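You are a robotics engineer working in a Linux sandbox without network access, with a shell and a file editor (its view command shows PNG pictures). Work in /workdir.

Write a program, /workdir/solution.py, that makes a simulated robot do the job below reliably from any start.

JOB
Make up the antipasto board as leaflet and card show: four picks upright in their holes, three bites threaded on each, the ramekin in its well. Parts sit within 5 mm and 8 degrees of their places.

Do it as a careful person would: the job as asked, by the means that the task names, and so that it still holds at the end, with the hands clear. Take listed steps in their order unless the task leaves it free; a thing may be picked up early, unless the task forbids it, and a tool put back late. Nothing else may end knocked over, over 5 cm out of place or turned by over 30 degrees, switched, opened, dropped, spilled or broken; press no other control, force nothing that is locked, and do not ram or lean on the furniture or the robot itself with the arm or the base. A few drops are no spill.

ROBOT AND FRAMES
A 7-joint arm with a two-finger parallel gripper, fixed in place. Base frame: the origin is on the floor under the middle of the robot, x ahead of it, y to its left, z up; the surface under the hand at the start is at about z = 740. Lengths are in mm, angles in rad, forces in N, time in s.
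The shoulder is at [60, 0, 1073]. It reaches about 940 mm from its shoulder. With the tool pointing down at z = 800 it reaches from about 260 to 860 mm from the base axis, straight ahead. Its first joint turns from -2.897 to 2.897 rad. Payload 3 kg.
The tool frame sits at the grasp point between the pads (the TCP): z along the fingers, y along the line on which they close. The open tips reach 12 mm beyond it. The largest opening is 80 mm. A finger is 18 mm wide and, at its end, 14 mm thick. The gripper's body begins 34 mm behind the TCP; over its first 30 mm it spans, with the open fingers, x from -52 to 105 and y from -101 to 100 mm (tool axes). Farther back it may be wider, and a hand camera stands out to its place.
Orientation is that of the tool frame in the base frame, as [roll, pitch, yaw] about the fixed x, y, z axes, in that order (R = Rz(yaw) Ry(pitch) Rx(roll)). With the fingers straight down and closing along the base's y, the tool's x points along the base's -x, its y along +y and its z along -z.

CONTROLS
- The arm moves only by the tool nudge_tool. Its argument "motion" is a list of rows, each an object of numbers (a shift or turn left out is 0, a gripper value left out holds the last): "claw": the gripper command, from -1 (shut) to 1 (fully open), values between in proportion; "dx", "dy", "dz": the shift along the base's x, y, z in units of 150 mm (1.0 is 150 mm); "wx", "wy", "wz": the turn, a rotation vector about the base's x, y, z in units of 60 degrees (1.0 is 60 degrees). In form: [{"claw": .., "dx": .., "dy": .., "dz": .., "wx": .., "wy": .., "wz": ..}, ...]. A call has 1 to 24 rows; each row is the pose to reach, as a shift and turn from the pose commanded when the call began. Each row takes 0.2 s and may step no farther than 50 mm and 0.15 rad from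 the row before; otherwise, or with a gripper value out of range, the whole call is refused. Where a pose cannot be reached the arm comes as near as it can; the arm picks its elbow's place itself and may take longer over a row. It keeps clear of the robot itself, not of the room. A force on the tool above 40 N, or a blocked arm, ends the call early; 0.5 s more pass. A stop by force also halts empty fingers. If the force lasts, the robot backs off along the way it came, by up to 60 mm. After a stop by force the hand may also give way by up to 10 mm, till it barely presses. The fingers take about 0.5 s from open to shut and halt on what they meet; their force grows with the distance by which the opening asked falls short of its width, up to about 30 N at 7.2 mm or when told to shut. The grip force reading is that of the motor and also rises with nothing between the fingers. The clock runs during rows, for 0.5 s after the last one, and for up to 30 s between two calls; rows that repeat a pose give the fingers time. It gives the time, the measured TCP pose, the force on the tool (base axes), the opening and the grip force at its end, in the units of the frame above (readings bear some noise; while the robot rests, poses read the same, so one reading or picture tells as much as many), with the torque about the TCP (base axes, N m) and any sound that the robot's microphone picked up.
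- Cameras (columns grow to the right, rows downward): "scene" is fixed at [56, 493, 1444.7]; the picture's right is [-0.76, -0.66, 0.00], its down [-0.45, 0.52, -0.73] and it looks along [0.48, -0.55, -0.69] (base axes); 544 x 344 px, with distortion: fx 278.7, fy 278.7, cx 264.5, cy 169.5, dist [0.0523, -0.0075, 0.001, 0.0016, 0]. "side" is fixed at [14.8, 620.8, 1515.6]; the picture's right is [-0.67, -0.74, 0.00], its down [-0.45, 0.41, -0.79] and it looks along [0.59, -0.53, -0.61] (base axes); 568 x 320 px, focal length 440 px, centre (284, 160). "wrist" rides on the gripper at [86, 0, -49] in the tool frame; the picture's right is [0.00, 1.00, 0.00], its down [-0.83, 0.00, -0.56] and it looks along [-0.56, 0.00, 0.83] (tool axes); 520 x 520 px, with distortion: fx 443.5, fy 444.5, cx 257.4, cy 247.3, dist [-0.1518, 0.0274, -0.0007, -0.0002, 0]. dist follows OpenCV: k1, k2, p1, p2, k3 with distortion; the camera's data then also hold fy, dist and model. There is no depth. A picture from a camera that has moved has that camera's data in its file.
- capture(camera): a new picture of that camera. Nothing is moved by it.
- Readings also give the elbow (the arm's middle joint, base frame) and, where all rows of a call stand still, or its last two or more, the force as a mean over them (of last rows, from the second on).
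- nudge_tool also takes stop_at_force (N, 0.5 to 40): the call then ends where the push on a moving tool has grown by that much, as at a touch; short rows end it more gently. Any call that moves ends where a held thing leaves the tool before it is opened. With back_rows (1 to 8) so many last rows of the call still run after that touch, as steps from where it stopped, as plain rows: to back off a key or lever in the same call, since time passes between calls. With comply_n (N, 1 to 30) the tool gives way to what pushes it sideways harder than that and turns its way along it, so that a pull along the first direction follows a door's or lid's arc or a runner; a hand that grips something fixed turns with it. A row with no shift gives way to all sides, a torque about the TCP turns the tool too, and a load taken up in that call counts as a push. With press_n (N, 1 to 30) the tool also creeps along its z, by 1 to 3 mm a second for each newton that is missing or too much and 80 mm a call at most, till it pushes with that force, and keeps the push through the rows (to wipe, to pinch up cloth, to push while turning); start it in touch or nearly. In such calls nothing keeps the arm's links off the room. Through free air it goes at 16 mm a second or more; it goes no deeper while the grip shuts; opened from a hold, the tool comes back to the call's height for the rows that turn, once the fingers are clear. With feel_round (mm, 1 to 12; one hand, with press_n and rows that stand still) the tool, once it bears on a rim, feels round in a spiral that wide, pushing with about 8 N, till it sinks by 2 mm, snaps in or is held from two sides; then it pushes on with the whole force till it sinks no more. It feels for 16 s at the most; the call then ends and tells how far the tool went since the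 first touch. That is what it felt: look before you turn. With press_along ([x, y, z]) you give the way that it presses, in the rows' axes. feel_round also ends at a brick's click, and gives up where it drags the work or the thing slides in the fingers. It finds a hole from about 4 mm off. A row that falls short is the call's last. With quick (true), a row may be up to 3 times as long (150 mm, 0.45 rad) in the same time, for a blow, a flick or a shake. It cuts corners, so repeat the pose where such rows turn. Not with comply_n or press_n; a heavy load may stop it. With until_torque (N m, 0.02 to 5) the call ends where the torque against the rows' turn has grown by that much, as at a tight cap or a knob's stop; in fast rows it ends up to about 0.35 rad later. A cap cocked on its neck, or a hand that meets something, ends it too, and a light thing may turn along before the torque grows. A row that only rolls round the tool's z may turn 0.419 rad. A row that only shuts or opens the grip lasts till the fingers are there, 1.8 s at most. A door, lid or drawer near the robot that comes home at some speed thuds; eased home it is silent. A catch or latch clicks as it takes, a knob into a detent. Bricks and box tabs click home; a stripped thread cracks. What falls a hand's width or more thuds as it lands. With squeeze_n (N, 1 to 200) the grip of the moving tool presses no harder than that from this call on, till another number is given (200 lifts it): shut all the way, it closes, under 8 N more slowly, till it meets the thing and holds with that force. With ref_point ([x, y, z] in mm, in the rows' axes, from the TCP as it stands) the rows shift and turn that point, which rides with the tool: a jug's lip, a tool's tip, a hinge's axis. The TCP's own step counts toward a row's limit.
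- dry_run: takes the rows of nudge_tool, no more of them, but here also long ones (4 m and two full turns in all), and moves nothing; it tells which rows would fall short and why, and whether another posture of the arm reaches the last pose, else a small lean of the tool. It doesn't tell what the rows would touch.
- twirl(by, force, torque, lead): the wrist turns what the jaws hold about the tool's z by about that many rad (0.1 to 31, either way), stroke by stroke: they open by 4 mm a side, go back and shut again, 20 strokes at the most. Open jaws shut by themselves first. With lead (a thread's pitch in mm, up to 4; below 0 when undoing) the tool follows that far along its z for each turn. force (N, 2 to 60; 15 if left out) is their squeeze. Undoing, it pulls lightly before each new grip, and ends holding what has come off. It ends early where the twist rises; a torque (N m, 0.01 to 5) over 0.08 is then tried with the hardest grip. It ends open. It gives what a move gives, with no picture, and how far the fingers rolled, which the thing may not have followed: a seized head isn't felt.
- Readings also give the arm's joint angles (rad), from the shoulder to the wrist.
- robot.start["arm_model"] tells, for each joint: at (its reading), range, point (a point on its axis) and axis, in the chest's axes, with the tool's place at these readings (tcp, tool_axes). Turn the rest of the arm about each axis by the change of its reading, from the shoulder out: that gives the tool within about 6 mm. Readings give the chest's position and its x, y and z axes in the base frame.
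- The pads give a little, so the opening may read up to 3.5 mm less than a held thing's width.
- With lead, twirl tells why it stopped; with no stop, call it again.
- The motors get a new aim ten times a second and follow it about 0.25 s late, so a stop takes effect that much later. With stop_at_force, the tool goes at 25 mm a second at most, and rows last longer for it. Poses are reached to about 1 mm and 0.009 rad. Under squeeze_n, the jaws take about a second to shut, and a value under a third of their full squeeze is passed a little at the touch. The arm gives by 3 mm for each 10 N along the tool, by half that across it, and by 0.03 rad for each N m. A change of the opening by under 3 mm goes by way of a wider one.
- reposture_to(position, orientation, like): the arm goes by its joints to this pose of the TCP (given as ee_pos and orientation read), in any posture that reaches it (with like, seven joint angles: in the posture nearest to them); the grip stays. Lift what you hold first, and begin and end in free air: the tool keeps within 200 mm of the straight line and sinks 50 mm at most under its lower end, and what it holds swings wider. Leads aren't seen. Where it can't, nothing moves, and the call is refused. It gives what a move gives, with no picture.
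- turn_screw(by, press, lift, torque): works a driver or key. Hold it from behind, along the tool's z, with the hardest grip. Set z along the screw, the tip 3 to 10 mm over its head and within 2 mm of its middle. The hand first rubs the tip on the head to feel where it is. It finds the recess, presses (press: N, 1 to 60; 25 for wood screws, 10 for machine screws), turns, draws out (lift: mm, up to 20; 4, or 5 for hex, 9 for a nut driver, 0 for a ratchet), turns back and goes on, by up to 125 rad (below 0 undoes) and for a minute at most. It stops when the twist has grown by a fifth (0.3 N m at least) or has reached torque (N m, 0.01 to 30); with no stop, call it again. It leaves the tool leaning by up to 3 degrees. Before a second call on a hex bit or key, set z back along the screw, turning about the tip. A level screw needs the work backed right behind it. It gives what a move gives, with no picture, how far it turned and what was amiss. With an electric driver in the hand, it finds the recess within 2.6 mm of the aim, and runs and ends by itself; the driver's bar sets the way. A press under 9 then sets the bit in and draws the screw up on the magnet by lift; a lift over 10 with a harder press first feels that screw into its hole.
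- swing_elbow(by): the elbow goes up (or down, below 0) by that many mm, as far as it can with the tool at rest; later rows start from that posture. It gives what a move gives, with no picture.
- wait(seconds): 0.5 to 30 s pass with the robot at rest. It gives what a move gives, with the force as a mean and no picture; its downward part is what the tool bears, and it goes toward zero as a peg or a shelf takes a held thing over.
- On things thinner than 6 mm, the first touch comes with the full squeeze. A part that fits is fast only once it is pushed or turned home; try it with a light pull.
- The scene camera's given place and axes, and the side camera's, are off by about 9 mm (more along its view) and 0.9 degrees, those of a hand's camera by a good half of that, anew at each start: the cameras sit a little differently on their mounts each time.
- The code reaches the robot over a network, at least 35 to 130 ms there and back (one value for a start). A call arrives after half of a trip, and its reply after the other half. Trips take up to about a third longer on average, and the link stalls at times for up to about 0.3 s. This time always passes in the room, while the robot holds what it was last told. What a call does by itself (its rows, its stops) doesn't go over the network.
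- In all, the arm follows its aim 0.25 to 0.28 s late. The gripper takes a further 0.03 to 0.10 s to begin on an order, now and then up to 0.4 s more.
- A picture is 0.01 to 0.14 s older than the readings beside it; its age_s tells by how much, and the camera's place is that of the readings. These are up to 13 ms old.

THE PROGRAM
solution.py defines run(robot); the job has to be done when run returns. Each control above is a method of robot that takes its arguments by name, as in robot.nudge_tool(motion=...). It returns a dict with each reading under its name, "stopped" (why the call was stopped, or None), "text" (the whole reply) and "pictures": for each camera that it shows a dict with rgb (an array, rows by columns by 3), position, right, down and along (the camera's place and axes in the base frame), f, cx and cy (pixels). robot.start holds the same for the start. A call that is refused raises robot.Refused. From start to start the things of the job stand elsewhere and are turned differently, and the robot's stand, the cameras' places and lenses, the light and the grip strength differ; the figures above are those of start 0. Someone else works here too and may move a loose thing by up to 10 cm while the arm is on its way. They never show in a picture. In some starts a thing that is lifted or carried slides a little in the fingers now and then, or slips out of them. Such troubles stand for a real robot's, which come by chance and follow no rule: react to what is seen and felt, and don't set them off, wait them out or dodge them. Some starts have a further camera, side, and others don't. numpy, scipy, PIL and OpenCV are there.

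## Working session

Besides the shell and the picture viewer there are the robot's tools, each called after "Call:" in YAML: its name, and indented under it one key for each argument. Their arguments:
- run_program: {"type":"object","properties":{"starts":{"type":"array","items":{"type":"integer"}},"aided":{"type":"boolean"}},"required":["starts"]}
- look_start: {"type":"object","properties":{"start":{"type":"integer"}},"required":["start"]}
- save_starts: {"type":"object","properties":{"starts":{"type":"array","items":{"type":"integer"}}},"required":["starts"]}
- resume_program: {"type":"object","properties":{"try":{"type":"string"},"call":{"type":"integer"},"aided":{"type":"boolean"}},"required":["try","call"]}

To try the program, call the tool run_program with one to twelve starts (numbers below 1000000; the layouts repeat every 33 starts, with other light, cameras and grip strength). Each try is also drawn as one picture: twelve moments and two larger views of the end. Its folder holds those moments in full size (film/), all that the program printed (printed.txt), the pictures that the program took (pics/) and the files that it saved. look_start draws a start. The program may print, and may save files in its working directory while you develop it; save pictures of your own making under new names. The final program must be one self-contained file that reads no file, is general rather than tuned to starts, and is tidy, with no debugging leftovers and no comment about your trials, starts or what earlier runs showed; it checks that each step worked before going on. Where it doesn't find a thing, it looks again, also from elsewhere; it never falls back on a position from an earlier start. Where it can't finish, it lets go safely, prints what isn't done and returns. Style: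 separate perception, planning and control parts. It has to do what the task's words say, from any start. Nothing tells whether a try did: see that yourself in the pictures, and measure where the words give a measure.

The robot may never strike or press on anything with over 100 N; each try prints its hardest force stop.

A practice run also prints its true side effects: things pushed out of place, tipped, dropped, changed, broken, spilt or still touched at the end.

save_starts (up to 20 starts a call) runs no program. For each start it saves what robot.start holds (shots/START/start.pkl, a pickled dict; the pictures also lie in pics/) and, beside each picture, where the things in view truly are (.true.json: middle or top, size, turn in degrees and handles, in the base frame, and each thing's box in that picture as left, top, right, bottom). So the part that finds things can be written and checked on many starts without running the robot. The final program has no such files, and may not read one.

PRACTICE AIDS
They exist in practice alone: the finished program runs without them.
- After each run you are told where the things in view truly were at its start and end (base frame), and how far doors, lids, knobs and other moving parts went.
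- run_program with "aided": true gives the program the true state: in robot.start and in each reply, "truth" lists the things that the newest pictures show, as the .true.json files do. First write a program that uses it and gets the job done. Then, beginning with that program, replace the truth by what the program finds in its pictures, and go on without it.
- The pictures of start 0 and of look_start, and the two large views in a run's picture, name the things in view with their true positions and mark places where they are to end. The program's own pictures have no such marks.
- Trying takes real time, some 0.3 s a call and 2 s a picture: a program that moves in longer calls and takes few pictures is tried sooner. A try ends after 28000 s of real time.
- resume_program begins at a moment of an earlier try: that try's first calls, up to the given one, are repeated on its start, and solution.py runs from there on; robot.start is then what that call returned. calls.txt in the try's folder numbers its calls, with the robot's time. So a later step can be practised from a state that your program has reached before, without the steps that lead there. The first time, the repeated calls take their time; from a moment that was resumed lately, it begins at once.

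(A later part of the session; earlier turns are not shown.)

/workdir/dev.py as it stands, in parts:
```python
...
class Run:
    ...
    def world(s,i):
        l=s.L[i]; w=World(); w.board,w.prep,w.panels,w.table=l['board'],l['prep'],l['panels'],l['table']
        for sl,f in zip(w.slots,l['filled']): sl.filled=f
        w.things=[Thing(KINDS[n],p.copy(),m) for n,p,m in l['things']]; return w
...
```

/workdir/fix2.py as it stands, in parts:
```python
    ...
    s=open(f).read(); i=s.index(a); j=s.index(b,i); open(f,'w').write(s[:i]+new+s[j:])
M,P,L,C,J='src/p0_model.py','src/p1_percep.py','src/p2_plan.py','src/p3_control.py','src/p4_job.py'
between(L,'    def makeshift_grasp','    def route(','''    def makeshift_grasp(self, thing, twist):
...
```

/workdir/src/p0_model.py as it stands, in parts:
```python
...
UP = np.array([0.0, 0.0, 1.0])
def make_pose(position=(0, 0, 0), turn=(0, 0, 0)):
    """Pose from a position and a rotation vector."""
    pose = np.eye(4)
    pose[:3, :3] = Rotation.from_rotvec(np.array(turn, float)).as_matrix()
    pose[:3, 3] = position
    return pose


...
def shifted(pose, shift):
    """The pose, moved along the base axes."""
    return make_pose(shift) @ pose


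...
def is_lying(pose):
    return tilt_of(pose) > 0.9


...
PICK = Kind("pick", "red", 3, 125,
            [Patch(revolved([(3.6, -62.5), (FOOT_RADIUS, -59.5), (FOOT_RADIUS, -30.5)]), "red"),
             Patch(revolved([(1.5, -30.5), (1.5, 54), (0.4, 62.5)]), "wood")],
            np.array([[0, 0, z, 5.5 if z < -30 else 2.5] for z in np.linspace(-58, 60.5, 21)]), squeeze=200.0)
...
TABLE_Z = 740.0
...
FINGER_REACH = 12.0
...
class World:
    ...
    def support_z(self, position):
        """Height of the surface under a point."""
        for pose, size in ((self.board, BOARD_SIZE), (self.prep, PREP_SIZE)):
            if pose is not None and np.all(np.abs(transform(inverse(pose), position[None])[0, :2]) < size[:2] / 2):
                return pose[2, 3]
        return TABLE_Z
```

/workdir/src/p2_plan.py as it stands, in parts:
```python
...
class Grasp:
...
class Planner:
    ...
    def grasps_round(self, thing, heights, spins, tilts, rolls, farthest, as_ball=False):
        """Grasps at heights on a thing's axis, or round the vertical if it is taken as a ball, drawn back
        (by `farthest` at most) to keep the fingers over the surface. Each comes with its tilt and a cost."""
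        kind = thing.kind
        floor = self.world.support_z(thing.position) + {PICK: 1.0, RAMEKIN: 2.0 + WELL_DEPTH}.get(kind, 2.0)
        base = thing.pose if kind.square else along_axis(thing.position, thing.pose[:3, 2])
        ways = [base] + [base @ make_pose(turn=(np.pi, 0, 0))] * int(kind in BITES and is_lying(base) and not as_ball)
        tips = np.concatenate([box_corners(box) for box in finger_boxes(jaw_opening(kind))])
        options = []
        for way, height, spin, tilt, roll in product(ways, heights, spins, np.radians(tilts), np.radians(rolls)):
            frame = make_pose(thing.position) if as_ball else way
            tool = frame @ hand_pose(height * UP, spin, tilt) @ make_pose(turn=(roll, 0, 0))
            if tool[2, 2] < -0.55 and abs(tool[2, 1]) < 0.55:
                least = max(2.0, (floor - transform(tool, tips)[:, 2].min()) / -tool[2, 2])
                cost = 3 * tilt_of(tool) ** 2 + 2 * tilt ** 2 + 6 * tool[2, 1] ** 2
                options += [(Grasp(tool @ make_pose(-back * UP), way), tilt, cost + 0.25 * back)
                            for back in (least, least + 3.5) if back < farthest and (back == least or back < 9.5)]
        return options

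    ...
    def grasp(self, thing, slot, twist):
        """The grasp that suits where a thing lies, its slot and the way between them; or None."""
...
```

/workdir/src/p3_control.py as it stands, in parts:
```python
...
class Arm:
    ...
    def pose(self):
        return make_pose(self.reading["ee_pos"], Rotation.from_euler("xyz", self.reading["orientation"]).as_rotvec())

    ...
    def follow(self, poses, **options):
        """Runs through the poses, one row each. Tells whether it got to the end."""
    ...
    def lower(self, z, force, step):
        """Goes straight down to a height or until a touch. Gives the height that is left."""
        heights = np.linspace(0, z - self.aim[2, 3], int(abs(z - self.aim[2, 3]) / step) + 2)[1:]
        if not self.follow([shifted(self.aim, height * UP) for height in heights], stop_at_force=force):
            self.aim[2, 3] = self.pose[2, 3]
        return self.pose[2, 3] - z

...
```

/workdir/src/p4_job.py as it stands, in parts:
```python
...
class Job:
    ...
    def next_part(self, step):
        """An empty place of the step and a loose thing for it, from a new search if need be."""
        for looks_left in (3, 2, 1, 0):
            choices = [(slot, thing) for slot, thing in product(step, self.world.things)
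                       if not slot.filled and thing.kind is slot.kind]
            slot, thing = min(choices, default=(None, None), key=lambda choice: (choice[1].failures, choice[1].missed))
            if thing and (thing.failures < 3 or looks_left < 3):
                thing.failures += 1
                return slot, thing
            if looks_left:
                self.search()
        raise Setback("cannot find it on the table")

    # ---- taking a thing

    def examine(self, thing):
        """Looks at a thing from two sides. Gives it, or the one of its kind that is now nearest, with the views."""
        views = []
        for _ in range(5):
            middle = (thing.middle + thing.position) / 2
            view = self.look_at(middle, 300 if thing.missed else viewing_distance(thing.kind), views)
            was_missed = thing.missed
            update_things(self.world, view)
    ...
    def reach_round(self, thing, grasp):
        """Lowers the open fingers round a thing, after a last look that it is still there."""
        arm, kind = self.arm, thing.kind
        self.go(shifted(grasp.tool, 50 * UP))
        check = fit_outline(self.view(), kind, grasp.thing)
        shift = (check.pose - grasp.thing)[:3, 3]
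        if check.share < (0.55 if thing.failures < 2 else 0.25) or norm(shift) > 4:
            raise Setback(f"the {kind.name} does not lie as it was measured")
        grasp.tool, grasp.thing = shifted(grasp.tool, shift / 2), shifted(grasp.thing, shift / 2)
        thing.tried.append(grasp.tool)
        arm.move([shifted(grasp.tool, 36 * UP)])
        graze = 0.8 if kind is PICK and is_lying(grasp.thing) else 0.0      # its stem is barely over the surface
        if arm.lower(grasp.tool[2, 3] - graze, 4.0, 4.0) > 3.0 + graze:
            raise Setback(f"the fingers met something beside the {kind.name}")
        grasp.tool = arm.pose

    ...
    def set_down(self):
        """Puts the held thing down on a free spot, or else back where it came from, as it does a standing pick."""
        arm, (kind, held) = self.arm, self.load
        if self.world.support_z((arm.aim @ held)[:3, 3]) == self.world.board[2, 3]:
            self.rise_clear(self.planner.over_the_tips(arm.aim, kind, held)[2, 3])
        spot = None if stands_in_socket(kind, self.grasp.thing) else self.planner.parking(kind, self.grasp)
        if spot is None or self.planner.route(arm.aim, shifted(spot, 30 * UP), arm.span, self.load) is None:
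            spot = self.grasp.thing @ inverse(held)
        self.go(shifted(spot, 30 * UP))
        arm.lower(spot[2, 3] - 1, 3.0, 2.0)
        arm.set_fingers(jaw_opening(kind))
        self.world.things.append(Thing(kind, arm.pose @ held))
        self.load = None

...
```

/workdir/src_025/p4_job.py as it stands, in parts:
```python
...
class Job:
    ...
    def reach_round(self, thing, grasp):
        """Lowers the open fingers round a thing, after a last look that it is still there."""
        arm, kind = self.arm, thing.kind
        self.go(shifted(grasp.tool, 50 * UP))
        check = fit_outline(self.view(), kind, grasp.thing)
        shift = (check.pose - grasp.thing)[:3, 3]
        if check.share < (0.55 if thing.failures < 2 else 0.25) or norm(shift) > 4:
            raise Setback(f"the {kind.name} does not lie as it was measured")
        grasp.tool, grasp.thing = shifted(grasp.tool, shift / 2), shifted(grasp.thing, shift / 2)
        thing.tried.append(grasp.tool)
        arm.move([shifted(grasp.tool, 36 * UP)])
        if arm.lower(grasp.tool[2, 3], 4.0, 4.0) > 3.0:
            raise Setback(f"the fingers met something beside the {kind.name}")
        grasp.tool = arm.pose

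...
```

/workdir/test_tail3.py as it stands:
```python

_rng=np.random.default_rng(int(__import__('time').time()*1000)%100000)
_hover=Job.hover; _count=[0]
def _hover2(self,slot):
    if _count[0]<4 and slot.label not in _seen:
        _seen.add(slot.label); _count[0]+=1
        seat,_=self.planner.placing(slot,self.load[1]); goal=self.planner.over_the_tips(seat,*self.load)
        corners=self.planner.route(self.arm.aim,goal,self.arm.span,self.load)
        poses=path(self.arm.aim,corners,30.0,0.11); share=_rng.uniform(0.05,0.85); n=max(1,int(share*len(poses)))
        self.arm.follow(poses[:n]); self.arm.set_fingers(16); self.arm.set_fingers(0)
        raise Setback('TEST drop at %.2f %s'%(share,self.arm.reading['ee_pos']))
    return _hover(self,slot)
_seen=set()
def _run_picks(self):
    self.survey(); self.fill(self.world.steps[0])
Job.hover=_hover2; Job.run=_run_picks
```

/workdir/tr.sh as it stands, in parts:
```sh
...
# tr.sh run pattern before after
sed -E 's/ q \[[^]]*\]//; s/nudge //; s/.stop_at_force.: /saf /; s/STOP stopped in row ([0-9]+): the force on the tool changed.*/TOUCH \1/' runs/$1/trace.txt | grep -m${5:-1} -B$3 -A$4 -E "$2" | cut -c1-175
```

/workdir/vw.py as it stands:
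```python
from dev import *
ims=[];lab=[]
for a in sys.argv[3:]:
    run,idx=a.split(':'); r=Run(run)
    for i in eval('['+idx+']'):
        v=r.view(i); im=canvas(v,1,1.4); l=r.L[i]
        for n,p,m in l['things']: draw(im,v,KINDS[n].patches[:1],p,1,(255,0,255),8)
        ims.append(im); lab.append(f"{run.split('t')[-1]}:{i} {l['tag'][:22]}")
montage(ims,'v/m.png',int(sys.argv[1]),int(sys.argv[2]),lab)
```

```bash
cd /workdir && sed -E 's/ q \[[^]]*\]//; s/nudge //; s/.stop_at_force.: /saf /; s/STOP stopped in row ([0-9]+): the force on the tool changed.*/TOUCH \1/' runs/027_start95/trace.txt | cut -c1-190 | sed -n 20,130p
```

```text
19 t44 7  go<look_at<calibrate<survey<_run_picks [523.1, 249.3, 896.9] op 80.0 F [0.6, -0.1, -0.5]  
20 pic 7 look_at<calibrate<survey<_run_picks 
21 t48 17  go<look_at<calibrate<survey<_run_picks [619.9, 270.0, 929.3] op 80.0 F [0.0, -1.8, -0.4]  
22 pic 8 look_at<calibrate<survey<_run_picks 
    calibrate [558.8 268.1 772. ] mount [ 83.   -1.4 -41.7]
23 t63 19  go<look_at<examine<pick_up<_run_picks [542.7, 388.4, 939.4] op 16.3 F [0.8, 0.0, -0.3]  
24 pic 9 look_at<examine<pick_up<_run_picks 
25 t67 17  go<look_at<examine<pick_up<_run_picks [490.5, 409.8, 938.5] op 16.3 F [-0.4, 0.6, -0.4]  
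26 pic 10 look_at<examine<pick_up<_run_picks 
    measure pick [530.1 433.  813. ] tilt 0 share 0.84/191
27 t70 4  go<reach_round<pick_up<_run_picks [530.3, 429.9, 902.0] op 16.3 F [0.7, -0.4, 0.0]  
28 pic 11 reach_round<pick_up<_run_picks 
    fit reach_round d [-0.1 -0.2  0. ] [530.  432.8 813. ] tilt 0 share 0.85/124
29 t71 2  reach_round<pick_up<_run_picks [530.5, 432.1, 887.9] op 16.3 F [0.2, 0.2, 0.5]  
30 t73 10 {saf 4.0} reach_round<pick_up<_run_picks [530.7, 431.6, 851.6] op 16.3 F [0.9, -0.7, -0.2]  
31 t74 2 {'squeeze_n': 200.0} pick_up<_run_picks [530.7, 431.6, 851.8] op 2.2 F [-0.2, 0.6, -0.3]  
32 pic 12 pick_up<_run_picks TRUE held [-0.6  0.2 38.8] tilt 0
    measure_held pick was [-0.3  0.  38.6] now [-0.  -0.  38.6] turn [0. 0. 0.] share 0.84/140
33 t76 7  pick_up<_run_picks [531.0, 433.2, 896.7] op 2.4 F [0.5, 0.2, 0.1]  
34 t79 11  _hover2<put_in<_run_picks [666.6, 262.9, 992.4] op 2.4 F [0.9, 0.1, 0.5]  
35 t81 2  _hover2<put_in<_run_picks [666.8, 262.8, 991.5] op 16.1 F [0.9, 0.8, -0.6]  
HEARD  [[1.0, 0.0, 0.0], [0.0, 1.0, 0.0], [0.0, 0.0, 1.0]] heard: thud
36 t82 2  _hover2<put_in<_run_picks [666.8, 262.8, 991.5] op 0.0 F [-0.5, -0.4, -0.3]  
37 t83 2  put_in<_run_picks [666.9, 262.8, 991.5] op 0.0 F [-0.6, -0.3, -0.4]  
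38 t84 2  put_in<_run_picks [666.9, 262.8, 991.5] op 16.1 F [-0.4, 0.0, 0.0]  
39 pic 13 check_place<put_in<_run_picks 
    fit sits_in_place d [0.2 0.1 0.2] [680.6 239.4 816.7] tilt 0 share 0.09/17
40 t88 16  go<look_at<add_view<check_place<put_in<_run_picks [628.1, 295.9, 953.8] op 16.1 F [0.0, -0.7, -0.6]  
41 pic 14 look_at<add_view<check_place<put_in<_run_picks 
    fit sits_in_place d [0.2 0.1 0.2] [680.6 239.4 816.7] tilt 0 share 0.09/17
    fit sits_in_place d [0.4 0.4 0.1] [680.9 239.7 816.6] tilt 0 share 0.09/19
42 t94 24  go<look_at<add_view<check_place<put_in<_run_picks [675.2, 176.4, 953.6] op 16.1 F [0.0, 1.1, 0.0]  
43 t96 6  go<look_at<add_view<check_place<put_in<_run_picks [678.5, 165.0, 954.1] op 16.1 F [-0.3, -0.1, 0.6]  
44 pic 15 look_at<add_view<check_place<put_in<_run_picks 
    fit sits_in_place d [0.2 0.1 0.2] [680.6 239.4 816.7] tilt 0 share 0.09/17
    fit sits_in_place d [0.4 0.4 0.1] [680.9 239.7 816.6] tilt 0 share 0.09/19
    fit sits_in_place d [ 0. -0.  0.] [680.4 239.3 816.5] tilt 0 share 0.00/19
45 t100 18  go<look_at<add_view<check_place<put_in<_run_picks [725.1, 226.5, 966.7] op 16.1 F [0.1, 0.2, -0.5]  
46 pic 16 look_at<add_view<check_place<put_in<_run_picks 
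    fit sits_in_place d [0.2 0.1 0.2] [680.6 239.4 816.7] tilt 0 share 0.09/17
    fit sits_in_place d [0.4 0.4 0.1] [680.9 239.7 816.6] tilt 0 share 0.09/19
    fit sits_in_place d [ 0. -0.  0.] [680.4 239.3 816.5] tilt 0 share 0.00/19
    fit sits_in_place d [ 0. -0.  0.] [680.4 239.3 816.5] tilt 0 share 0.00/18
PRINT pick 1: it did not end in its place
47 t104 17  go<look_at<examine<pick_up<_run_picks [558.6, 424.3, 938.4] op 16.1 F [-0.4, -0.3, 1.3]  
48 pic 17 look_at<examine<pick_up<_run_picks 
49 t109 17  go<look_at<examine<pick_up<_run_picks [506.2, 447.8, 937.6] op 16.1 F [0.1, -0.8, -0.9]  
50 pic 18 look_at<examine<pick_up<_run_picks 
    measure pick [547.6 468.9 812.5] tilt 0 share 0.86/191
51 t112 4  go<reach_round<pick_up<_run_picks [546.6, 470.3, 901.6] op 16.1 F [-0.7, -0.2, 0.4]  
52 pic 19 reach_round<pick_up<_run_picks 
    fit reach_round d [ 0.  -0.2  0. ] [547.7 468.7 812.5] tilt 0 share 0.87/124
53 t113 2  reach_round<pick_up<_run_picks [547.7, 468.8, 887.2] op 16.1 F [-0.7, -0.7, 0.1]  
54 t115 10 {saf 4.0} reach_round<pick_up<_run_picks [548.2, 468.8, 849.9] op 16.1 F [-0.7, -0.2, -0.4]  
55 t116 2 {'squeeze_n': 200.0} pick_up<_run_picks [548.1, 468.8, 850.0] op 2.2 F [-0.7, -0.7, 0.7]  
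56 pic 20 pick_up<_run_picks TRUE held [ 0.3 -0.6 37. ] tilt 0
    measure_held pick was [ 0.4  0.  37.4] now [ 0.3 -0.1 37.4] turn [ 0.1 -0.   0. ] share 0.82/141
57 t118 7  pick_up<_run_picks [547.8, 468.7, 895.8] op 2.2 F [0.7, -0.8, -0.5]  
58 t122 16  go<hover<_hover2<put_in<_run_picks [681.1, 238.9, 1004.1] op 2.2 F [0.9, -0.4, -0.2]  
59 pic 21 hover<_hover2<put_in<_run_picks TRUE held [-0.   0.1 37.1] tilt 0
    measure_held pick was [ 0.3 -0.1 37.4] now [ 0.5  0.  37.4] turn [-0.1  0.2 -0. ] share 0.79/141
    fit board_is_still_there d [ 0.1 -0.4  0. ] [558.9 267.6 772. ] tilt 0 share 0.95/238
60 t125 9  insert<put_in<_run_picks [681.8, 238.6, 877.8] op 2.2 F [0.2, 0.5, -0.4]  
61 t128 18 {saf 4.0} insert<put_in<_run_picks [680.8, 239.4, 862.7] op 2.2 F [-0.3, -0.2, 1.1] TOUCH 13
62 t130 8 {saf 9.0} insert<put_in<_run_picks [680.9, 239.3, 862.5] op 2.2 F [0.3, -0.5, 0.5] TOUCH 6
63 t132 6  insert<put_in<_run_picks [680.8, 239.5, 885.6] op 2.2 F [-0.9, 0.2, -0.5]  
64 pic 22 insert<put_in<_run_picks TRUE held [ 0.9 -0.1 37.6] tilt 0
    measure_held pick was [ 0.5  0.  37.4] now [ 0.5 -0.  37.1] turn [0.1 0.  0. ] share 0.65/141
65 t133 2  insert<put_in<_run_picks [681.0, 239.3, 876.9] op 2.2 F [0.2, 0.5, 0.6]  
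66 t136 18 {saf 4.0} insert<put_in<_run_picks [680.5, 239.6, 862.6] op 2.2 F [-0.2, 0.0, 0.8] TOUCH 13
67 t138 8 {saf 9.0} insert<put_in<_run_picks [680.9, 239.5, 862.4] op 1.9 F [0.2, -1.0, 0.8] TOUCH 7
68 t140 6  insert<put_in<_run_picks [681.1, 238.6, 886.6] op 1.9 F [-0.1, 0.1, 0.6]  
69 pic 23 insert<put_in<_run_picks TRUE held [ 0.1  0.3 37.6] tilt 0
    measure_held pick was [ 0.5 -0.  37.1] now [ 0.4 -0.  37.2] turn [ 0.  -0.1 -0. ] share 0.63/141
70 t141 2  insert<put_in<_run_picks [681.3, 239.4, 878.0] op 1.9 F [1.1, 0.6, -0.9]  
71 t142 18 {saf 4.0} insert<put_in<_run_picks [681.1, 239.3, 870.3] op 1.9 F [-0.2, -0.7, 0.3] TOUCH 7
72 t145 13 {saf 9.0} insert<put_in<_run_picks [681.8, 239.5, 862.5] op 1.9 F [1.0, -0.5, 1.7] TOUCH 11
73 t147 6  insert<put_in<_run_picks [680.5, 238.8, 885.8] op 1.9 F [-0.5, 0.2, -0.8]  
74 pic 24 insert<put_in<_run_picks TRUE held [ 0.6  0.5 36.8] tilt 0
    measure_held pick was [ 0.4 -0.  37.2] now [ 0.7 -0.1 37.4] turn [ 0.   0.4 -0. ] share 0.65/143
75 t148 2  insert<put_in<_run_picks [679.5, 238.9, 877.8] op 1.9 F [0.1, -0.9, 0.5]  
76 t150 18 {saf 4.0} insert<put_in<_run_picks [678.7, 239.5, 870.4] op 1.9 F [-0.3, 0.1, -0.5] TOUCH 8
77 t153 13 {saf 9.0} insert<put_in<_run_picks [680.3, 239.5, 862.5] op 1.9 F [-0.5, -0.5, 0.5] TOUCH 10
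78 t155 6  insert<put_in<_run_picks [679.5, 239.5, 886.8] op 1.9 F [0.2, -0.3, -0.2]  
79 pic 25 insert<put_in<_run_picks TRUE held [ 0.7  0.6 36.8] tilt 1
    measure_held pick was [ 0.7 -0.1 37.4] now [ 0.5 -0.  36.8] turn [-0.  -0.2  0. ] share 0.65/143
80 t156 2  insert<put_in<_run_picks [681.3, 240.4, 876.7] op 1.9 F [0.6, -0.5, 0.3]  
81 t158 18 {saf 4.0} insert<put_in<_run_picks [681.0, 240.0, 871.1] op 1.9 F [-0.1, 0.0, -0.3] TOUCH 8
82 t160 6  insert<put_in<_run_picks [682.3, 239.7, 896.0] op 1.9 F [-0.4, 0.0, 0.3]  
83 pic 26 insert<put_in<_run_picks TRUE held [ 0.6  0.4 38. ] tilt 1
    measure_held pick was [ 0.5 -0.  36.6] now [ 0.5 -0.  37. ] turn [ 0. -0. -0.] share 0.62/142
84 t161 3  insert<put_in<_run_picks [680.7, 238.3, 878.3] op 1.9 F [0.4, 0.2, -0.3]  
85 t164 18 {saf 4.0} insert<put_in<_run_picks [680.0, 238.9, 862.7] op 1.9 F [0.0, 0.2, 0.4] TOUCH 13
86 t166 8 {saf 9.0} insert<put_in<_run_picks [680.5, 238.9, 862.8] op 1.9 F [-0.6, 0.3, 1.2] TOUCH 6
87 t168 6  insert<put_in<_run_picks [680.5, 238.3, 885.4] op 1.9 F [0.8, 0.1, -1.8]  
88 pic 27 insert<put_in<_run_picks TRUE held [-0.3 -0.4 37.4] tilt 1
    measure_held pick was [ 0.5 -0.  37. ] now [ 0.3 -0.  36.6] turn [-0.  -0.2  0. ] share 0.64/142
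89 t169 2  insert<put_in<_run_picks [680.7, 240.5, 876.8] op 1.9 F [0.4, -0.4, -1.0]  
90 t172 18 {saf 4.0} insert<put_in<_run_picks [679.4, 240.7, 863.0] op 1.9 F [0.0, -0.5, 1.4] TOUCH 12
91 t174 8 {saf 9.0} insert<put_in<_run_picks [680.4, 240.0, 862.8] op 1.9 F [0.1, -1.1, 2.0] TOUCH 6
92 t176 6  insert<put_in<_run_picks [680.1, 240.1, 885.4] op 1.9 F [0.0, 0.5, 0.0]  
93 pic 28 insert<put_in<_run_picks TRUE held [ 0.2 -0.1 37.4] tilt 1
    measure_held pick was [ 0.3 -0.  36.6] now [ 0.1 -0.1 36.7] turn [ 0.1 -0.3 -0. ] share 0.64/140
94 t177 2  insert<put_in<_run_picks [681.0, 238.7, 875.3] op 1.9 F [-0.9, -0.4, -0.2]  
95 t180 18 {saf 4.0} insert<put_in<_run_picks [680.8, 238.9, 862.7] op 1.9 F [-0.3, 0.5, 0.9] TOUCH 12
96 t182 8 {saf 9.0} insert<put_in<_run_picks [681.3, 239.3, 862.5] op 1.9 F [0.2, -0.1, 0.5] TOUCH 6
97 t183 6  insert<put_in<_run_picks [681.0, 239.1, 886.1] op 1.9 F [0.6, 0.2, -0.2]  
98 pic 29 insert<put_in<_run_picks TRUE held [ 0.8  0.4 37.1] tilt 0
    measure_held pick was [ 0.1 -0.1 36.7] now [ 0.3 -0.  37.1] turn [-0.   0.3 -0. ] share 0.66/141
99 t184 2  insert<put_in<_run_picks [682.5, 240.3, 876.4] op 1.9 F [-0.1, -0.2, -0.2]  
100 t186 18 {saf 4.0} insert<put_in<_run_picks [682.3, 239.8, 870.2] op 1.9 F [0.3, -0.1, -0.3] TOUCH 8
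```

```bash
cd /workdir && python3 vw.py 3 500 027_start95:13,14,15,16,21,22
```

```text
(no output)
```

View /workdir/v/m.png

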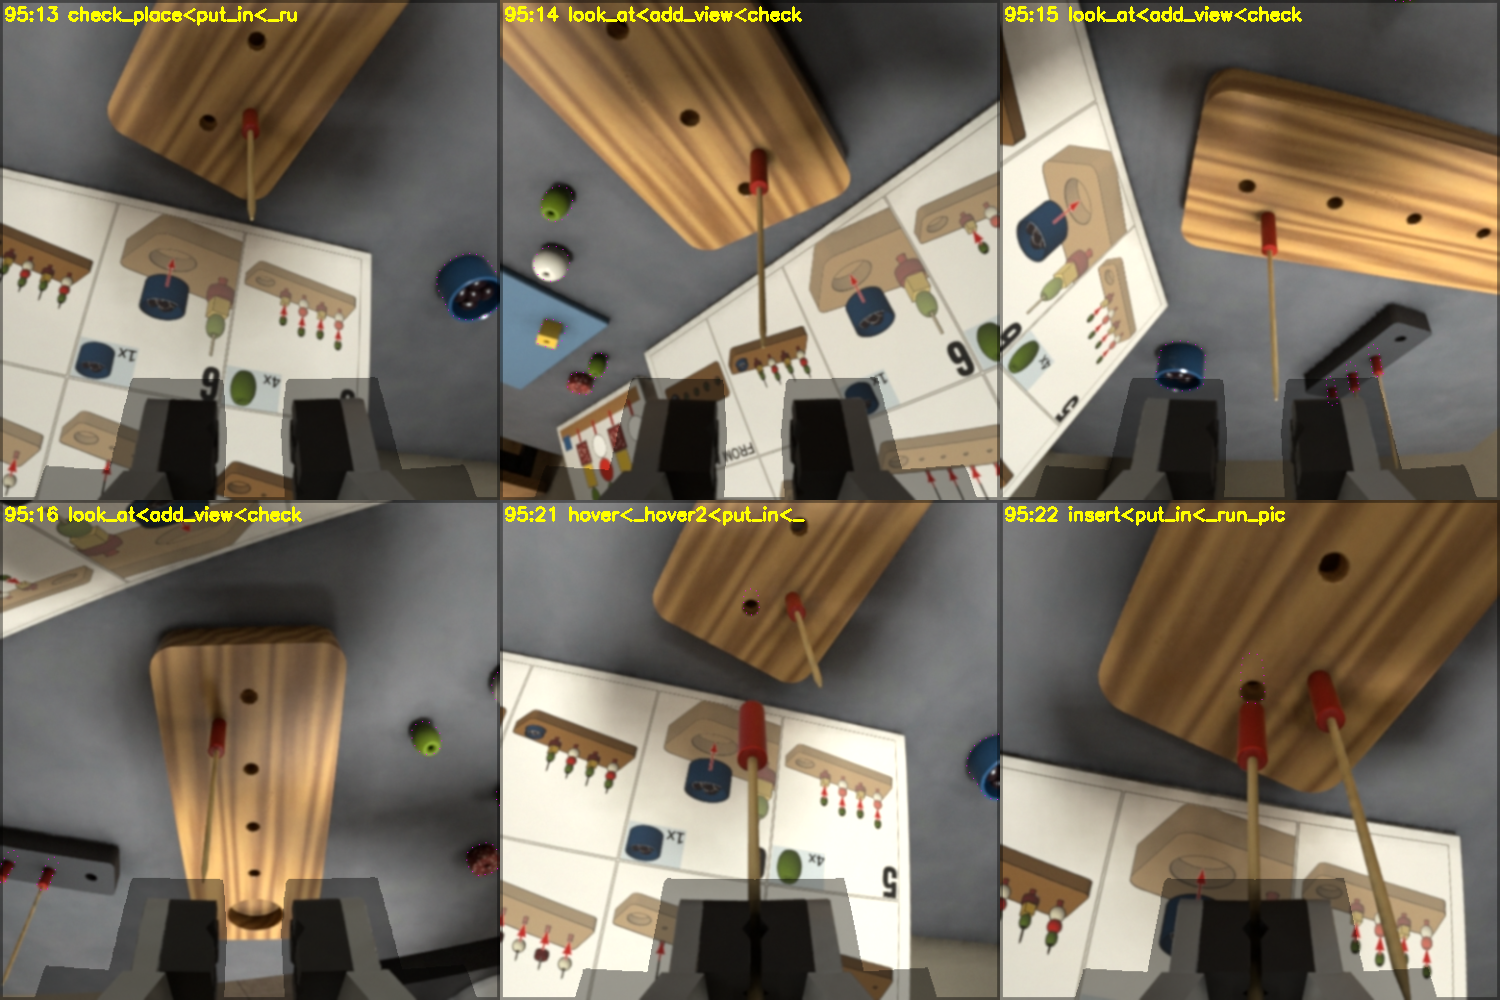

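```bash
cd /workdir && cat t_lying.py; python3 t_lying.py 026; python3 t_lying.py 027; grep -n "def along_axis" -A12 src/p0_model.py; grep -n "def finger_boxes" -A10 src/p0_model.py; grep -n "HEADINGS =" src/*.py; grep -n "def support_z" -B1 -A14 src/p0_model.py; grep -n "def is_lying" -A4 src/p0_model.py; grep -n "def stands_in_socket" -A6 src/*.py
```

```text
import sys,re,glob
from dev import *
for f in sorted(glob.glob('runs/%s_*'%sys.argv[1])):
    run=f[5:]; r=Run(run); L=open(f+'/trace.txt').read().split('\n'); pic=None
    for i,l in enumerate(L):
        m=re.match(r'\d+ pic (\d+) reach_round',l)
        if m: pic=int(m[1])
        m=re.match(r"\d+ t\d+ nudge 2 \{'squeeze_n': 200.0\} \S+ \[([-\d., ]+)\] op ([\d.]+) F (\[.*?\])",l)
        if m and r.L[pic]['thing'][1]=='pick' and tilt_of(r.L[pic]['thing'][2])>0.9:
            T=T_of(r.L[pic]); T[:3,3]=eval(m[1]); P=r.L[pic]['thing'][2]
            tips=np.concatenate([box_corners(b) for b in finger_boxes(3)]); low=transform(T,tips)[:,2].min()
            grip=(P@np.array([0,0,36.5,1]))[:3]
            tr=min([t for t in r.L[pic]['truth'] if 'pick' in t['name']],key=lambda t:norm(t['centre']-P[:3,3]),default=None)
            print(run[9:],pic,'tilt %.0f roll %.0f'%(np.degrees(tilt_of(T)),np.degrees(np.arcsin(T[2,1]))),'lowest %.1f'%low,'stem z %.1f'%grip[2],'diff %.1f'%(grip[2]-low),'op',m[2],m[3],'TOUCH' in L[i-1] or 'STOP' in L[i-1],'pick tilt %.1f'%np.degrees(np.arccos(P[2,2])),tr and (tr['centre'][2],tr['tilt'],tr['foot_top_z']))
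84 43 tilt 40 roll -0 lowest 752.4 stem z 762.7 diff 10.3 op 2.1 [0.4, -0.2, 0.8] False pick tilt 80.0 (755.0, 80, [738.0, 772.0])
86 33 tilt 40 roll 0 lowest 742.1 stem z 745.3 diff 3.2 op 1.5 [0.5, 0.2, -0.5] False pick tilt 89.9 (745.0, 90, [738.0, 752.0])
86 49 tilt 40 roll -0 lowest 763.6 stem z 777.7 diff 14.1 op 1.9 [0.3, 0.2, 0.6] False pick tilt 89.8 (777.0, 90, [770.0, 784.0])
86 56 tilt 40 roll -0 lowest 764.6 stem z 777.6 diff 13.0 op 2.1 [0.2, -0.5, 0.4] False pick tilt 89.8 (777.0, 90, [771.0, 783.0])
87 28 tilt 0 roll 0 lowest 765.0 stem z 769.7 diff 4.7 op 1.4 [-0.1, 0.4, 0.7] False pick tilt 89.7 (769.0, 90, [762.0, 776.0])
87 45 tilt 41 roll 0 lowest 772.3 stem z 777.3 diff 5.0 op 1.4 [-0.1, 0.0, 0.3] False pick tilt 90.5 (777.0, 90, [770.0, 784.0])
88 42 tilt 29 roll 0 lowest 780.8 stem z 794.0 diff 13.2 op 2.2 [-0.1, -0.3, -0.6] False pick tilt 69.3 (780.0, 69, [752.0, 808.0])
89 43 tilt 33 roll 15 lowest 764.4 stem z 778.2 diff 13.7 op 1.8 [-1.2, -0.3, 0.3] False pick tilt 89.8 (777.0, 90, [770.0, 784.0])
90 33 tilt 18 roll -7 lowest 747.9 stem z 784.0 diff 36.1 op 2.0 [-0.4, -0.2, -0.2] False pick tilt 66.5 (768.0, 67, [738.0, 799.0])
90 39 tilt 27 roll -0 lowest 749.7 stem z 767.9 diff 18.2 op 2.0 [-0.2, 0.0, -0.5] False pick tilt 76.6 (759.0, 77, [738.0, 779.0])
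90 44 tilt 30 roll 0 lowest 741.1 stem z 745.9 diff 4.8 op 1.6 [0.8, -0.4, 0.0] False pick tilt 89.7 (745.0, 90, [739.0, 751.0])
90 50 tilt 30 roll -0 lowest 741.8 stem z 745.6 diff 3.8 op 1.0 [0.7, 0.3, 0.7] False pick tilt 89.8 (745.0, 90, [739.0, 751.0])
90 55 tilt 30 roll -0 lowest 740.2 stem z 745.8 diff 5.6 op 1.7 [-0.8, 0.0, 1.6] False pick tilt 89.8 (745.0, 90, [739.0, 751.0])
90 65 tilt 15 roll 15 lowest 742.9 stem z 745.5 diff 2.6 op 0.0 [-0.1, -0.4, -0.6] False pick tilt 89.9 (745.0, 90, [738.0, 752.0])
90 71 tilt 30 roll 0 lowest 740.2 stem z 745.9 diff 5.6 op 1.6 [0.3, -0.3, -0.1] False pick tilt 89.8 (745.0, 90, [738.0, 752.0])
90 84 tilt 40 roll 0 lowest 764.5 stem z 777.7 diff 13.2 op 1.7 [0.4, -0.1, 0.9] False pick tilt 89.7 (777.0, 90, [771.0, 783.0])
92 38 tilt 30 roll -0 lowest 741.3 stem z 745.9 diff 4.6 op 1.7 [0.3, 0.2, 0.0] False pick tilt 89.8 (745.0, 90, [739.0, 751.0])
91 64 tilt 0 roll 0 lowest 771.9 stem z 777.9 diff 6.0 op 1.6 [0.1, -0.5, 0.6] False pick tilt 89.7 (777.0, 90, [770.0, 784.0])
91 91 tilt 7 roll -7 lowest 773.2 stem z 777.8 diff 4.6 op 1.5 [0.0, 0.1, -0.5] False pick tilt 89.8 (777.0, 90, [771.0, 783.0])
91 96 tilt 15 roll -15 lowest 741.9 stem z 745.8 diff 3.8 op 0.0 [-0.9, 0.0, 0.1] False pick tilt 89.7 (745.0, 90, [739.0, 751.0])
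91 101 tilt 18 roll -15 lowest 740.7 stem z 745.9 diff 5.2 op 0.0 [0.2, 0.6, -0.5] True pick tilt 89.7 (745.0, 90, [739.0, 751.0])
91 106 tilt 50 roll -0 lowest 740.2 stem z 746.1 diff 6.0 op 1.4 [0.0, -0.3, 0.2] True pick tilt 89.8 (745.0, 90, [739.0, 751.0])
93 37 tilt 42 roll -0 lowest 774.5 stem z 789.4 diff 14.8 op 1.9 [0.2, 0.5, 0.0] False pick tilt 72.4 (777.0, 72, [752.0, 803.0])
93 45 tilt 0 roll -0 lowest 740.3 stem z 745.6 diff 5.2 op 1.4 [0.9, -0.1, 0.4] True pick tilt 90.0 (745.0, 90, [739.0, 751.0])
93 52 tilt 0 roll -0 lowest 740.2 stem z 746.0 diff 5.8 op 1.1 [0.1, 0.0, -0.2] False pick tilt 89.8 (745.0, 90, [738.0, 752.0])
93 63 tilt 10 roll -0 lowest 740.2 stem z 745.8 diff 5.6 op 1.3 [0.5, 0.0, -0.9] False pick tilt 90.0 (745.0, 90, [738.0, 752.0])
94 35 tilt 15 roll 7 lowest 749.3 stem z 747.2 diff -2.1 op 1.3 [0.5, -0.3, 0.2] False pick tilt 103.3 (755.0, 103, [735.0, 775.0])
94 44 tilt 30 roll 0 lowest 740.2 stem z 746.0 diff 5.8 op 1.4 [-0.5, -0.1, 0.6] True pick tilt 89.9 (745.0, 90, [738.0, 752.0])
94 53 tilt 2 roll 0 lowest 764.3 stem z 775.1 diff 10.8 op 1.8 [-0.2, -0.3, 1.1] False pick tilt 72.2 (763.0, 72, [738.0, 788.0])
94 61 tilt 0 roll 0 lowest 772.8 stem z 777.6 diff 4.8 op 1.5 [0.2, 0.2, -0.1] False pick tilt 90.2 (777.0, 90, [771.0, 783.0])
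94 72 tilt 29 roll 0 lowest 740.7 stem z 746.2 diff 5.5 op 1.3 [-0.2, -0.5, 0.4] False pick tilt 89.6 (745.0, 90, [738.0, 752.0])
95 62 tilt 15 roll 15 lowest 741.5 stem z 745.7 diff 4.2 op 0.0 [0.6, -0.3, 0.5] True pick tilt 90.0 (745.0, 90, [738.0, 752.0])
95 67 tilt 33 roll -15 lowest 760.1 stem z 777.3 diff 17.3 op 1.8 [-0.5, 0.4, 0.4] False pick tilt 89.7 (777.0, 90, [771.0, 783.0])
95 74 tilt 15 roll 15 lowest 740.5 stem z 745.9 diff 5.4 op 0.2 [-0.8, -0.4, 0.0] True pick tilt 89.9 (745.0, 90, [738.0, 752.0])
95 80 tilt 50 roll -8 lowest 762.1 stem z 778.0 diff 16.0 op 1.5 [0.0, 0.8, 0.2] False pick tilt 89.7 (777.0, 90, [771.0, 783.0])
95 86 tilt 15 roll 15 lowest 741.8 stem z 745.8 diff 4.0 op 0.0 [-0.1, -0.5, 0.4] True pick tilt 89.8 (745.0, 90, [738.0, 752.0])
95 91 tilt 20 roll -0 lowest 740.8 stem z 746.0 diff 5.2 op 1.7 [0.1, 0.3, 0.1] False pick tilt 89.8 (745.0, 90, [739.0, 751.0])
95 99 tilt 15 roll 15 lowest 740.7 stem z 745.7 diff 5.0 op 0.0 [0.5, 0.4, 0.2] False pick tilt 89.9 (745.0, 90, [738.0, 752.0])
95 104 tilt 15 roll 15 lowest 741.4 stem z 745.8 diff 4.4 op 0.0 [0.0, 0.2, 0.7] True pick tilt 89.8 (745.0, 90, [739.0, 751.0])
95 114 tilt 15 roll 15 lowest 742.3 stem z 746.1 diff 3.8 op 0.0 [-0.3, -0.2, 0.3] False pick tilt 89.6 (745.0, 90, [739.0, 751.0])
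95 124 tilt 15 roll 15 lowest 742.3 stem z 745.8 diff 3.6 op 0.0 [-0.4, 0.1, -0.3] False pick tilt 89.8 (745.0, 90, [739.0, 751.0])
95 134 tilt 15 roll 15 lowest 741.4 stem z 745.8 diff 4.4 op 0.0 [-0.6, 0.3, 0.1] True pick tilt 89.7 (745.0, 90, [739.0, 751.0])
95 144 tilt 15 roll 15 lowest 741.9 stem z 745.5 diff 3.6 op 0.0 [-0.4, 0.8, -1.2] False pick tilt 89.9 (745.0, 90, [739.0, 751.0])
95 154 tilt 15 roll 15 lowest 741.9 stem z 745.7 diff 3.9 op 0.1 [0.2, 0.1, 0.3] False pick tilt 89.9 (745.0, 90, [739.0, 751.0])
40:def along_axis(position, axis, spin=0.0):
41-    """Pose whose z is the given axis and whose y is level before the spin."""
42-    heading = np.arctan2(axis[1], axis[0])
43-    tilt = np.arctan2(np.hypot(axis[0], axis[1]), axis[2])
44-    return yawed(heading, position) @ make_pose(turn=(0, tilt, 0)) @ yawed(spin)
45-
46-
47-def transform(pose, points):
48-    """Maps n points by one pose or by a stack of poses."""
49-    return points @ np.swapaxes(pose[..., :3, :3], -1, -2) + pose[..., None, :3, 3]
50-
51-
52-def inverse(pose):
187:def finger_boxes(opening):
188-    half = opening / 2
189-    right = np.array([[(-9, half, -9), (9, half + 16, FINGER_REACH)], [(-10.5, half + 6, -34), (10.5, half + 27, -9)]])
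190-    left = np.sort(right * [1, -1, 1], axis=1)
191-    return np.concatenate([right, left])
192-
193-
194-def box_corners(box):
195-    return np.array(list(product(*np.transpose(box))))
196-
197-
src/p2_plan.py:10:HEADINGS = np.arange(24) * np.pi / 12
266-
267:    def support_z(self, position):
268-        """Height of the surface under a point."""
269-        for pose, size in ((self.board, BOARD_SIZE), (self.prep, PREP_SIZE)):
270-            if pose is not None and np.all(np.abs(transform(inverse(pose), position[None])[0, :2]) < size[:2] / 2):
271-                return pose[2, 3]
272-        return TABLE_Z
69:def is_lying(pose):
70-    return tilt_of(pose) > 0.9
71-
72-
73-def turn_between(first, second):
src/p0_model.py:162:def stands_in_socket(kind, pose):
src/p0_model.py-163-    return kind is PICK and tilt_of(pose) < 0.4
src/p0_model.py-164-
src/p0_model.py-165-
src/p0_model.py-166-# Leaflet and card are tents. Their origin is the middle of the front foot; x points behind them.
src/p0_model.py-167-PANEL_SIZES, PANEL_LEAN = ((420.0, 297.0), (260.0, 184.0)), 0.436
src/p0_model.py-168-
```

```bash
cd /workdir && grep -n "def update_things" -A48 src/p1_percep.py; grep -n "^class Thing" -B1 -A22 src/p0_model.py; grep -n "^PICK =" -A3 src/p0_model.py
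```

```text
512:def update_things(world, view):
513-    """Brings the list of loose things up to date with a view."""
514-    seen, unseen = spot_things(view, world), list(world.things)
515-    pairs = [(norm(old.middle[:2] - new.middle[:2]), old, new)
516-             for old, new in product(unseen, seen) if old.kind is new.kind]
517-    for distance, old, new in sorted(pairs, key=lambda pair: pair[0]):
518-        if distance < 26 and old in unseen and new in seen:
519-            old.pose, old.missed = new.pose, 0
520-            unseen.remove(old)
521-            seen.remove(new)
522-    for old in unseen:
523-        if in_full_view(view, old.kind, old.pose):
524-            taken = any(norm(old.middle - other.middle) < 15 for other in world.things + seen if other not in unseen)
525-            old.missed = old.missed + 1 if taken or fit_outline(view, old.kind, old.pose).share < 0.5 else 0
526-    world.things = [thing for thing in world.things if thing.missed < 2] + seen
527-
528-
529-def in_full_view(view, kind, pose):
530-    points = transform(pose, kind.patches[0].points)
531-    middle = points.mean(axis=0)
532-    return bool(view.shows(view.project(middle + 1.5 * (points - middle))).all())
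533-
534-
535-def bore_axes(view, kind, centre):
536-    """Axes that the two darkest spots on a bite would stand for."""
537-    scale = view.scale_at(centre)
538-    grey = np.log(cv2.GaussianBlur(view.rgb.max(axis=2), (0, 0), 1.0 * scale) + 10)
539-    dips = cv2.morphologyEx(grey, cv2.MORPH_BLACKHAT, disc(int(10 * scale) | 1))
540-    rows, columns = np.indices(grey.shape)
541-    middle = view.project(centre[None])[0]
542-    dips[np.hypot(columns - middle[0], rows - middle[1]) > 0.97 * kind.height / 2 * scale] = 0
543-    axes = []
544-    for _ in range(2):
545-        row, column = np.unravel_index(np.argmax(dips), dips.shape)
546-        if dips[row, column] < 0.08:
547-            break
548-        dips[np.hypot(columns - column, rows - row) < 5 * scale] = 0
549-        ray, offset = view.ray((column, row)), view.pose[:3, 3] - centre
550-        aside = offset - ray * (offset @ ray)
551-        axes.append(aside - ray * np.sqrt(max((kind.height / 2) ** 2 - aside @ aside, 0)))
552-    return axes
553-
554-
555-def measure_bite(views, kind, pose):
556-    """A bite's pose in any attitude, from its outline and its bore."""
557-    spins = (0, np.pi / 6, np.pi / 3) if kind.square else (0,)
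558-    rough = [fit(views, kind.patches[:1], pose @ yawed(spin), (6, 6, 6, LOCKED, LOCKED, LOCKED), (12, 6, 3))
559-             for spin in spins]
560-    centre = max(rough, key=lambda f: f.merit).pose[:3, 3]
198-@dataclass(eq=False)
199:class Thing:
200-    """A loose thing that has been seen, and how often it has since been looked for in vain."""
201-    kind: Kind
202-    pose: np.ndarray
203-    missed: int = 0
204-    failures: int = 0
205-    tried: list = field(default_factory=list)       # tool poses of grasps that came to nothing
206-
207-    @property
208-    def position(self):
209-        return self.pose[:3, 3]
210-
211-    @property
212-    def middle(self):
213-        """The middle of its coloured part."""
214-        points = self.kind.patches[0].points
215-        return transform(self.pose, (points.min(axis=0) + points.max(axis=0))[None] / 2)[0]
216-
217-
218-@dataclass(eq=False)
219-class Slot:
220-    """A place in the finished board. Its pose is in the board's frame."""
221-    kind: Kind
133:PICK = Kind("pick", "red", 3, 125,
134-            [Patch(revolved([(3.6, -62.5), (FOOT_RADIUS, -59.5), (FOOT_RADIUS, -30.5)]), "red"),
135-             Patch(revolved([(1.5, -30.5), (1.5, 54), (0.4, 62.5)]), "wood")],
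136-            np.array([[0, 0, z, 5.5 if z < -30 else 2.5] for z in np.linspace(-58, 60.5, 21)]), squeeze=200.0)
```

```bash
cd /workdir && grep -n "STOP" runs/027_start94/trace.txt | sed -E 's/ q \[[^]]*\]//' | cut -c1-230 | head -20; grep -il "40" runs/027_start94/*.txt; ls runs/027_start94
```

```text
68:57 t127 nudge 18 {'stop_at_force': 4.0} insert<put_in<_run_picks [449.1, 22.9, 855.4] op 2.4 F [-0.7, -0.5, 0.6] STOP stopped in row 18: the force on the tool changed by as much as was ask 
113:92 t188 nudge 18 {'stop_at_force': 4.0} insert<put_in<_run_picks [497.2, 59.3, 855.7] op 2.3 F [0.6, -0.6, 0.3] STOP stopped in row 18: the force on the tool changed by as much as was ask 
180:148 t297 nudge 10 {'stop_at_force': 4.0} reach_round<pick_up<_run_picks [445.5, 235.1, 755.1] op 15.7 F [-0.3, 0.1, 0.1] STOP stopped in row 10: the force on the tool passed its limit at 40 N (the 
193:158 t326 nudge 18 {'stop_at_force': 4.0} insert<put_in<_run_picks [544.3, 86.8, 859.2] op 1.4 F [-0.6, -0.5, 0.7] STOP stopped in row 18: the force on the tool changed by as much as was ask 
255:208 t422 nudge 16 {'stop_at_force': 3.0} set_down<free_hand<_run_picks [440.2, 260.4, 752.7] op 1.5 F [0.3, 0.6, 1.0] STOP stopped in row 16: the force on the tool changed by as much as was ask 
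304:247 t515 nudge 18 {'stop_at_force': 4.0} insert<put_in<_run_picks [591.9, 123.1, 857.9] op 1.3 F [0.5, 0.4, 1.1] STOP stopped in row 18: the force on the tool changed by as much as was ask 
runs/027_start94/calls.txt
runs/027_start94/trace.txt
calls.txt
film
film.png
log.pkl
pics
printed.txt
solution.py
start.pkl
trace.txt
```

```bash
cd /workdir && python3 vw.py 3 420 027_start95:60,61,62,97,98,99
```

```text
(no output)
```

View /workdir/v/m.png

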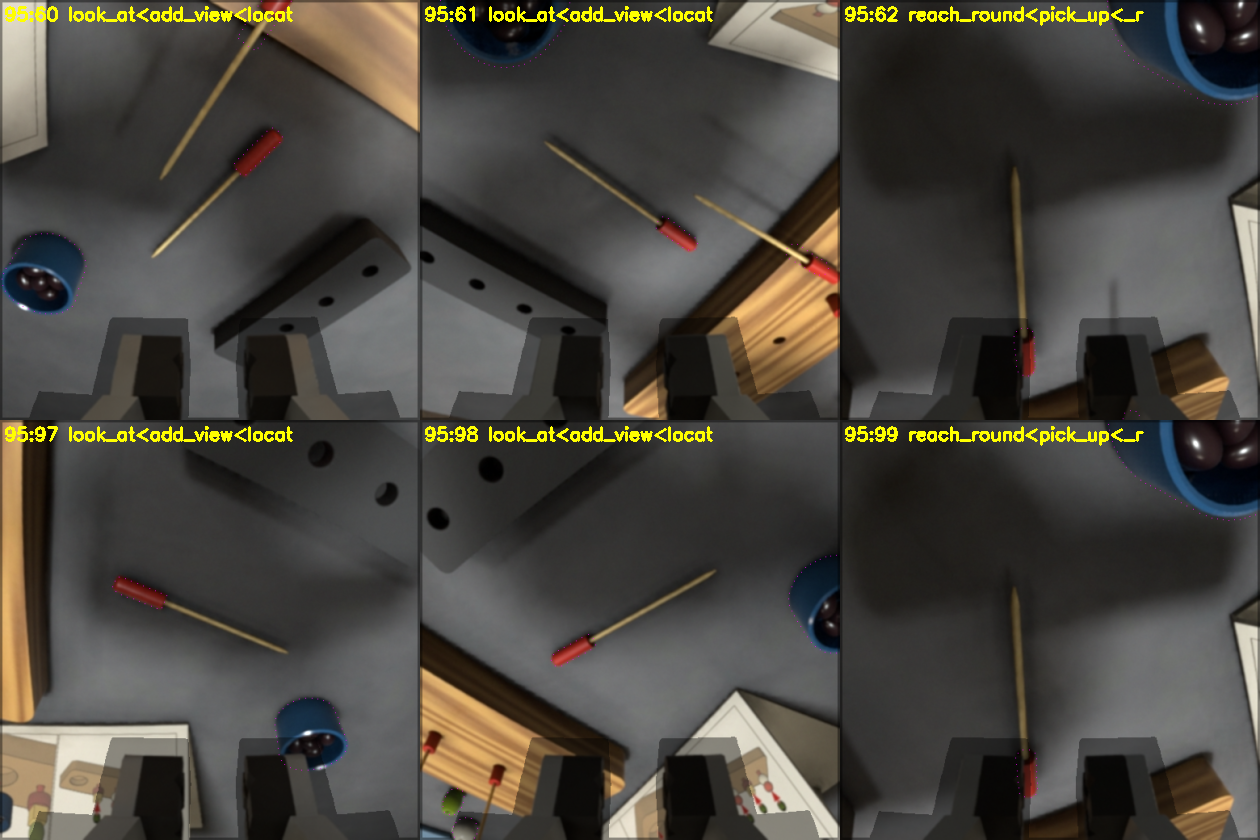

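```bash
cd /workdir && cp -r src src_027 && python3 - <<'E'
import re
def sub(f,a,b):
    s=open(f).read(); assert s.count(a)==1,(f,a,s.count(a)); open(f,'w').write(s.replace(a,b))
sub('src/p4_job.py','''        graze = 0.8 if kind is PICK and is_lying(grasp.thing) else 0.0      # its stem is barely over the surface
        if arm.lower(grasp.tool[2, 3] - graze, 4.0, 4.0) > 3.0 + graze:
''','''        if arm.lower(grasp.tool[2, 3], 4.0, 4.0) > 3.0:
''')
sub('src/p3_control.py','''        """Goes straight down to a height or until a touch. Gives the height that is left."""
        heights = np.linspace(0, z - self.aim[2, 3], int(abs(z - self.aim[2, 3]) / step) + 2)[1:]
        if not self.follow([shifted(self.aim, height * UP) for height in heights], stop_at_force=force):
''','''        """Goes straight down to a height, slowly at the last, or until a touch. Gives the height that is left."""
        drop = self.aim[2, 3] - z
        heights = [height for height in (*np.arange(drop - step, 3.0, -step), 3.0, 2.0, 1.0) if height < drop] + [0.0]
        if not self.follow([shifted(self.aim, (height - drop) * UP) for height in heights], stop_at_force=force):
''')
sub('src/p2_plan.py','''                options += [(Grasp(tool @ make_pose(-back * UP), way), tilt, cost + 0.25 * back)
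                            for back in (least, least + 3.5) if back < farthest and (back == least or back < 9.5)]
''','''                stem_in_pads = FINGER_REACH - 1 + 8 * np.cos(tilt)      # if only in their corners
                most = min(farthest, stem_in_pads) if kind is PICK else farthest
                options += [(Grasp(tool @ make_pose(-back * UP), way), tilt, cost + 0.25 * back)
                            for back in (least, least + 3.5) if back < most and (back == least or back < 9.5)]
''')
sub('src/p4_job.py','''            slot, thing = min(choices, default=(None, None), key=lambda choice: (choice[1].failures, choice[1].missed))
''','''            slot, thing = min(choices, default=(None, None), key=lambda choice: self.turn_of(choice[1]))
''')
sub('src/p4_job.py','''    # ---- taking a thing
''','''    def turn_of(self, thing):
        """Untried things come first, and of those one that has fallen on the board, where it is in the way."""
        return thing.failures, not self.world.is_over_board(thing.position), thing.missed

    # ---- taking a thing
''')
sub('src/p4_job.py','''        if self.world.support_z((arm.aim @ held)[:3, 3]) == self.world.board[2, 3]:
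''','''        if self.world.is_over_board((arm.aim @ held)[:3, 3]):
''')
sub('src/p0_model.py','''                return pose[2, 3]
        return TABLE_Z
''','''                return pose[2, 3]
        return TABLE_Z

    def is_over_board(self, position):
        return self.support_z(position) == self.board[2, 3]
''')
E
grep -n "support_z" src/*.py; grep -n "FINGER_REACH" src/*.py | head -4; awk 'length>120{print FILENAME": "FNR}' src/*.py; cat src/p*.py test_tail3.py dev_tail.py > solution.py; python3 -m py_compile solution.py
```

```text
src/p0_model.py:267:    def support_z(self, position):
src/p0_model.py:275:        return self.support_z(position) == self.board[2, 3]
src/p1_percep.py:390:    return make_pose(view.at_height(pixel, world.support_z(place) + height))
src/p1_percep.py:404:    on_board = world.support_z(view.at_height(pixel, world.board[2, 3] + FOOT_LENGTH / 2))
src/p2_plan.py:299:        height = TABLE_Z + grasp.thing[2, 3] - self.world.support_z(grasp.thing[:3, 3])
src/p2_plan.py:317:        floor = self.world.support_z(thing.position) + {PICK: 1.0, RAMEKIN: 2.0 + WELL_DEPTH}.get(kind, 2.0)
src/p0_model.py:184:FINGER_REACH = 12.0
src/p0_model.py:189:    right = np.array([[(-9, half, -9), (9, half + 16, FINGER_REACH)], [(-10.5, half + 6, -34), (10.5, half + 27, -9)]])
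src/p2_plan.py:328:                stem_in_pads = FINGER_REACH - 1 + 8 * np.cos(tilt)      # if only in their corners
```

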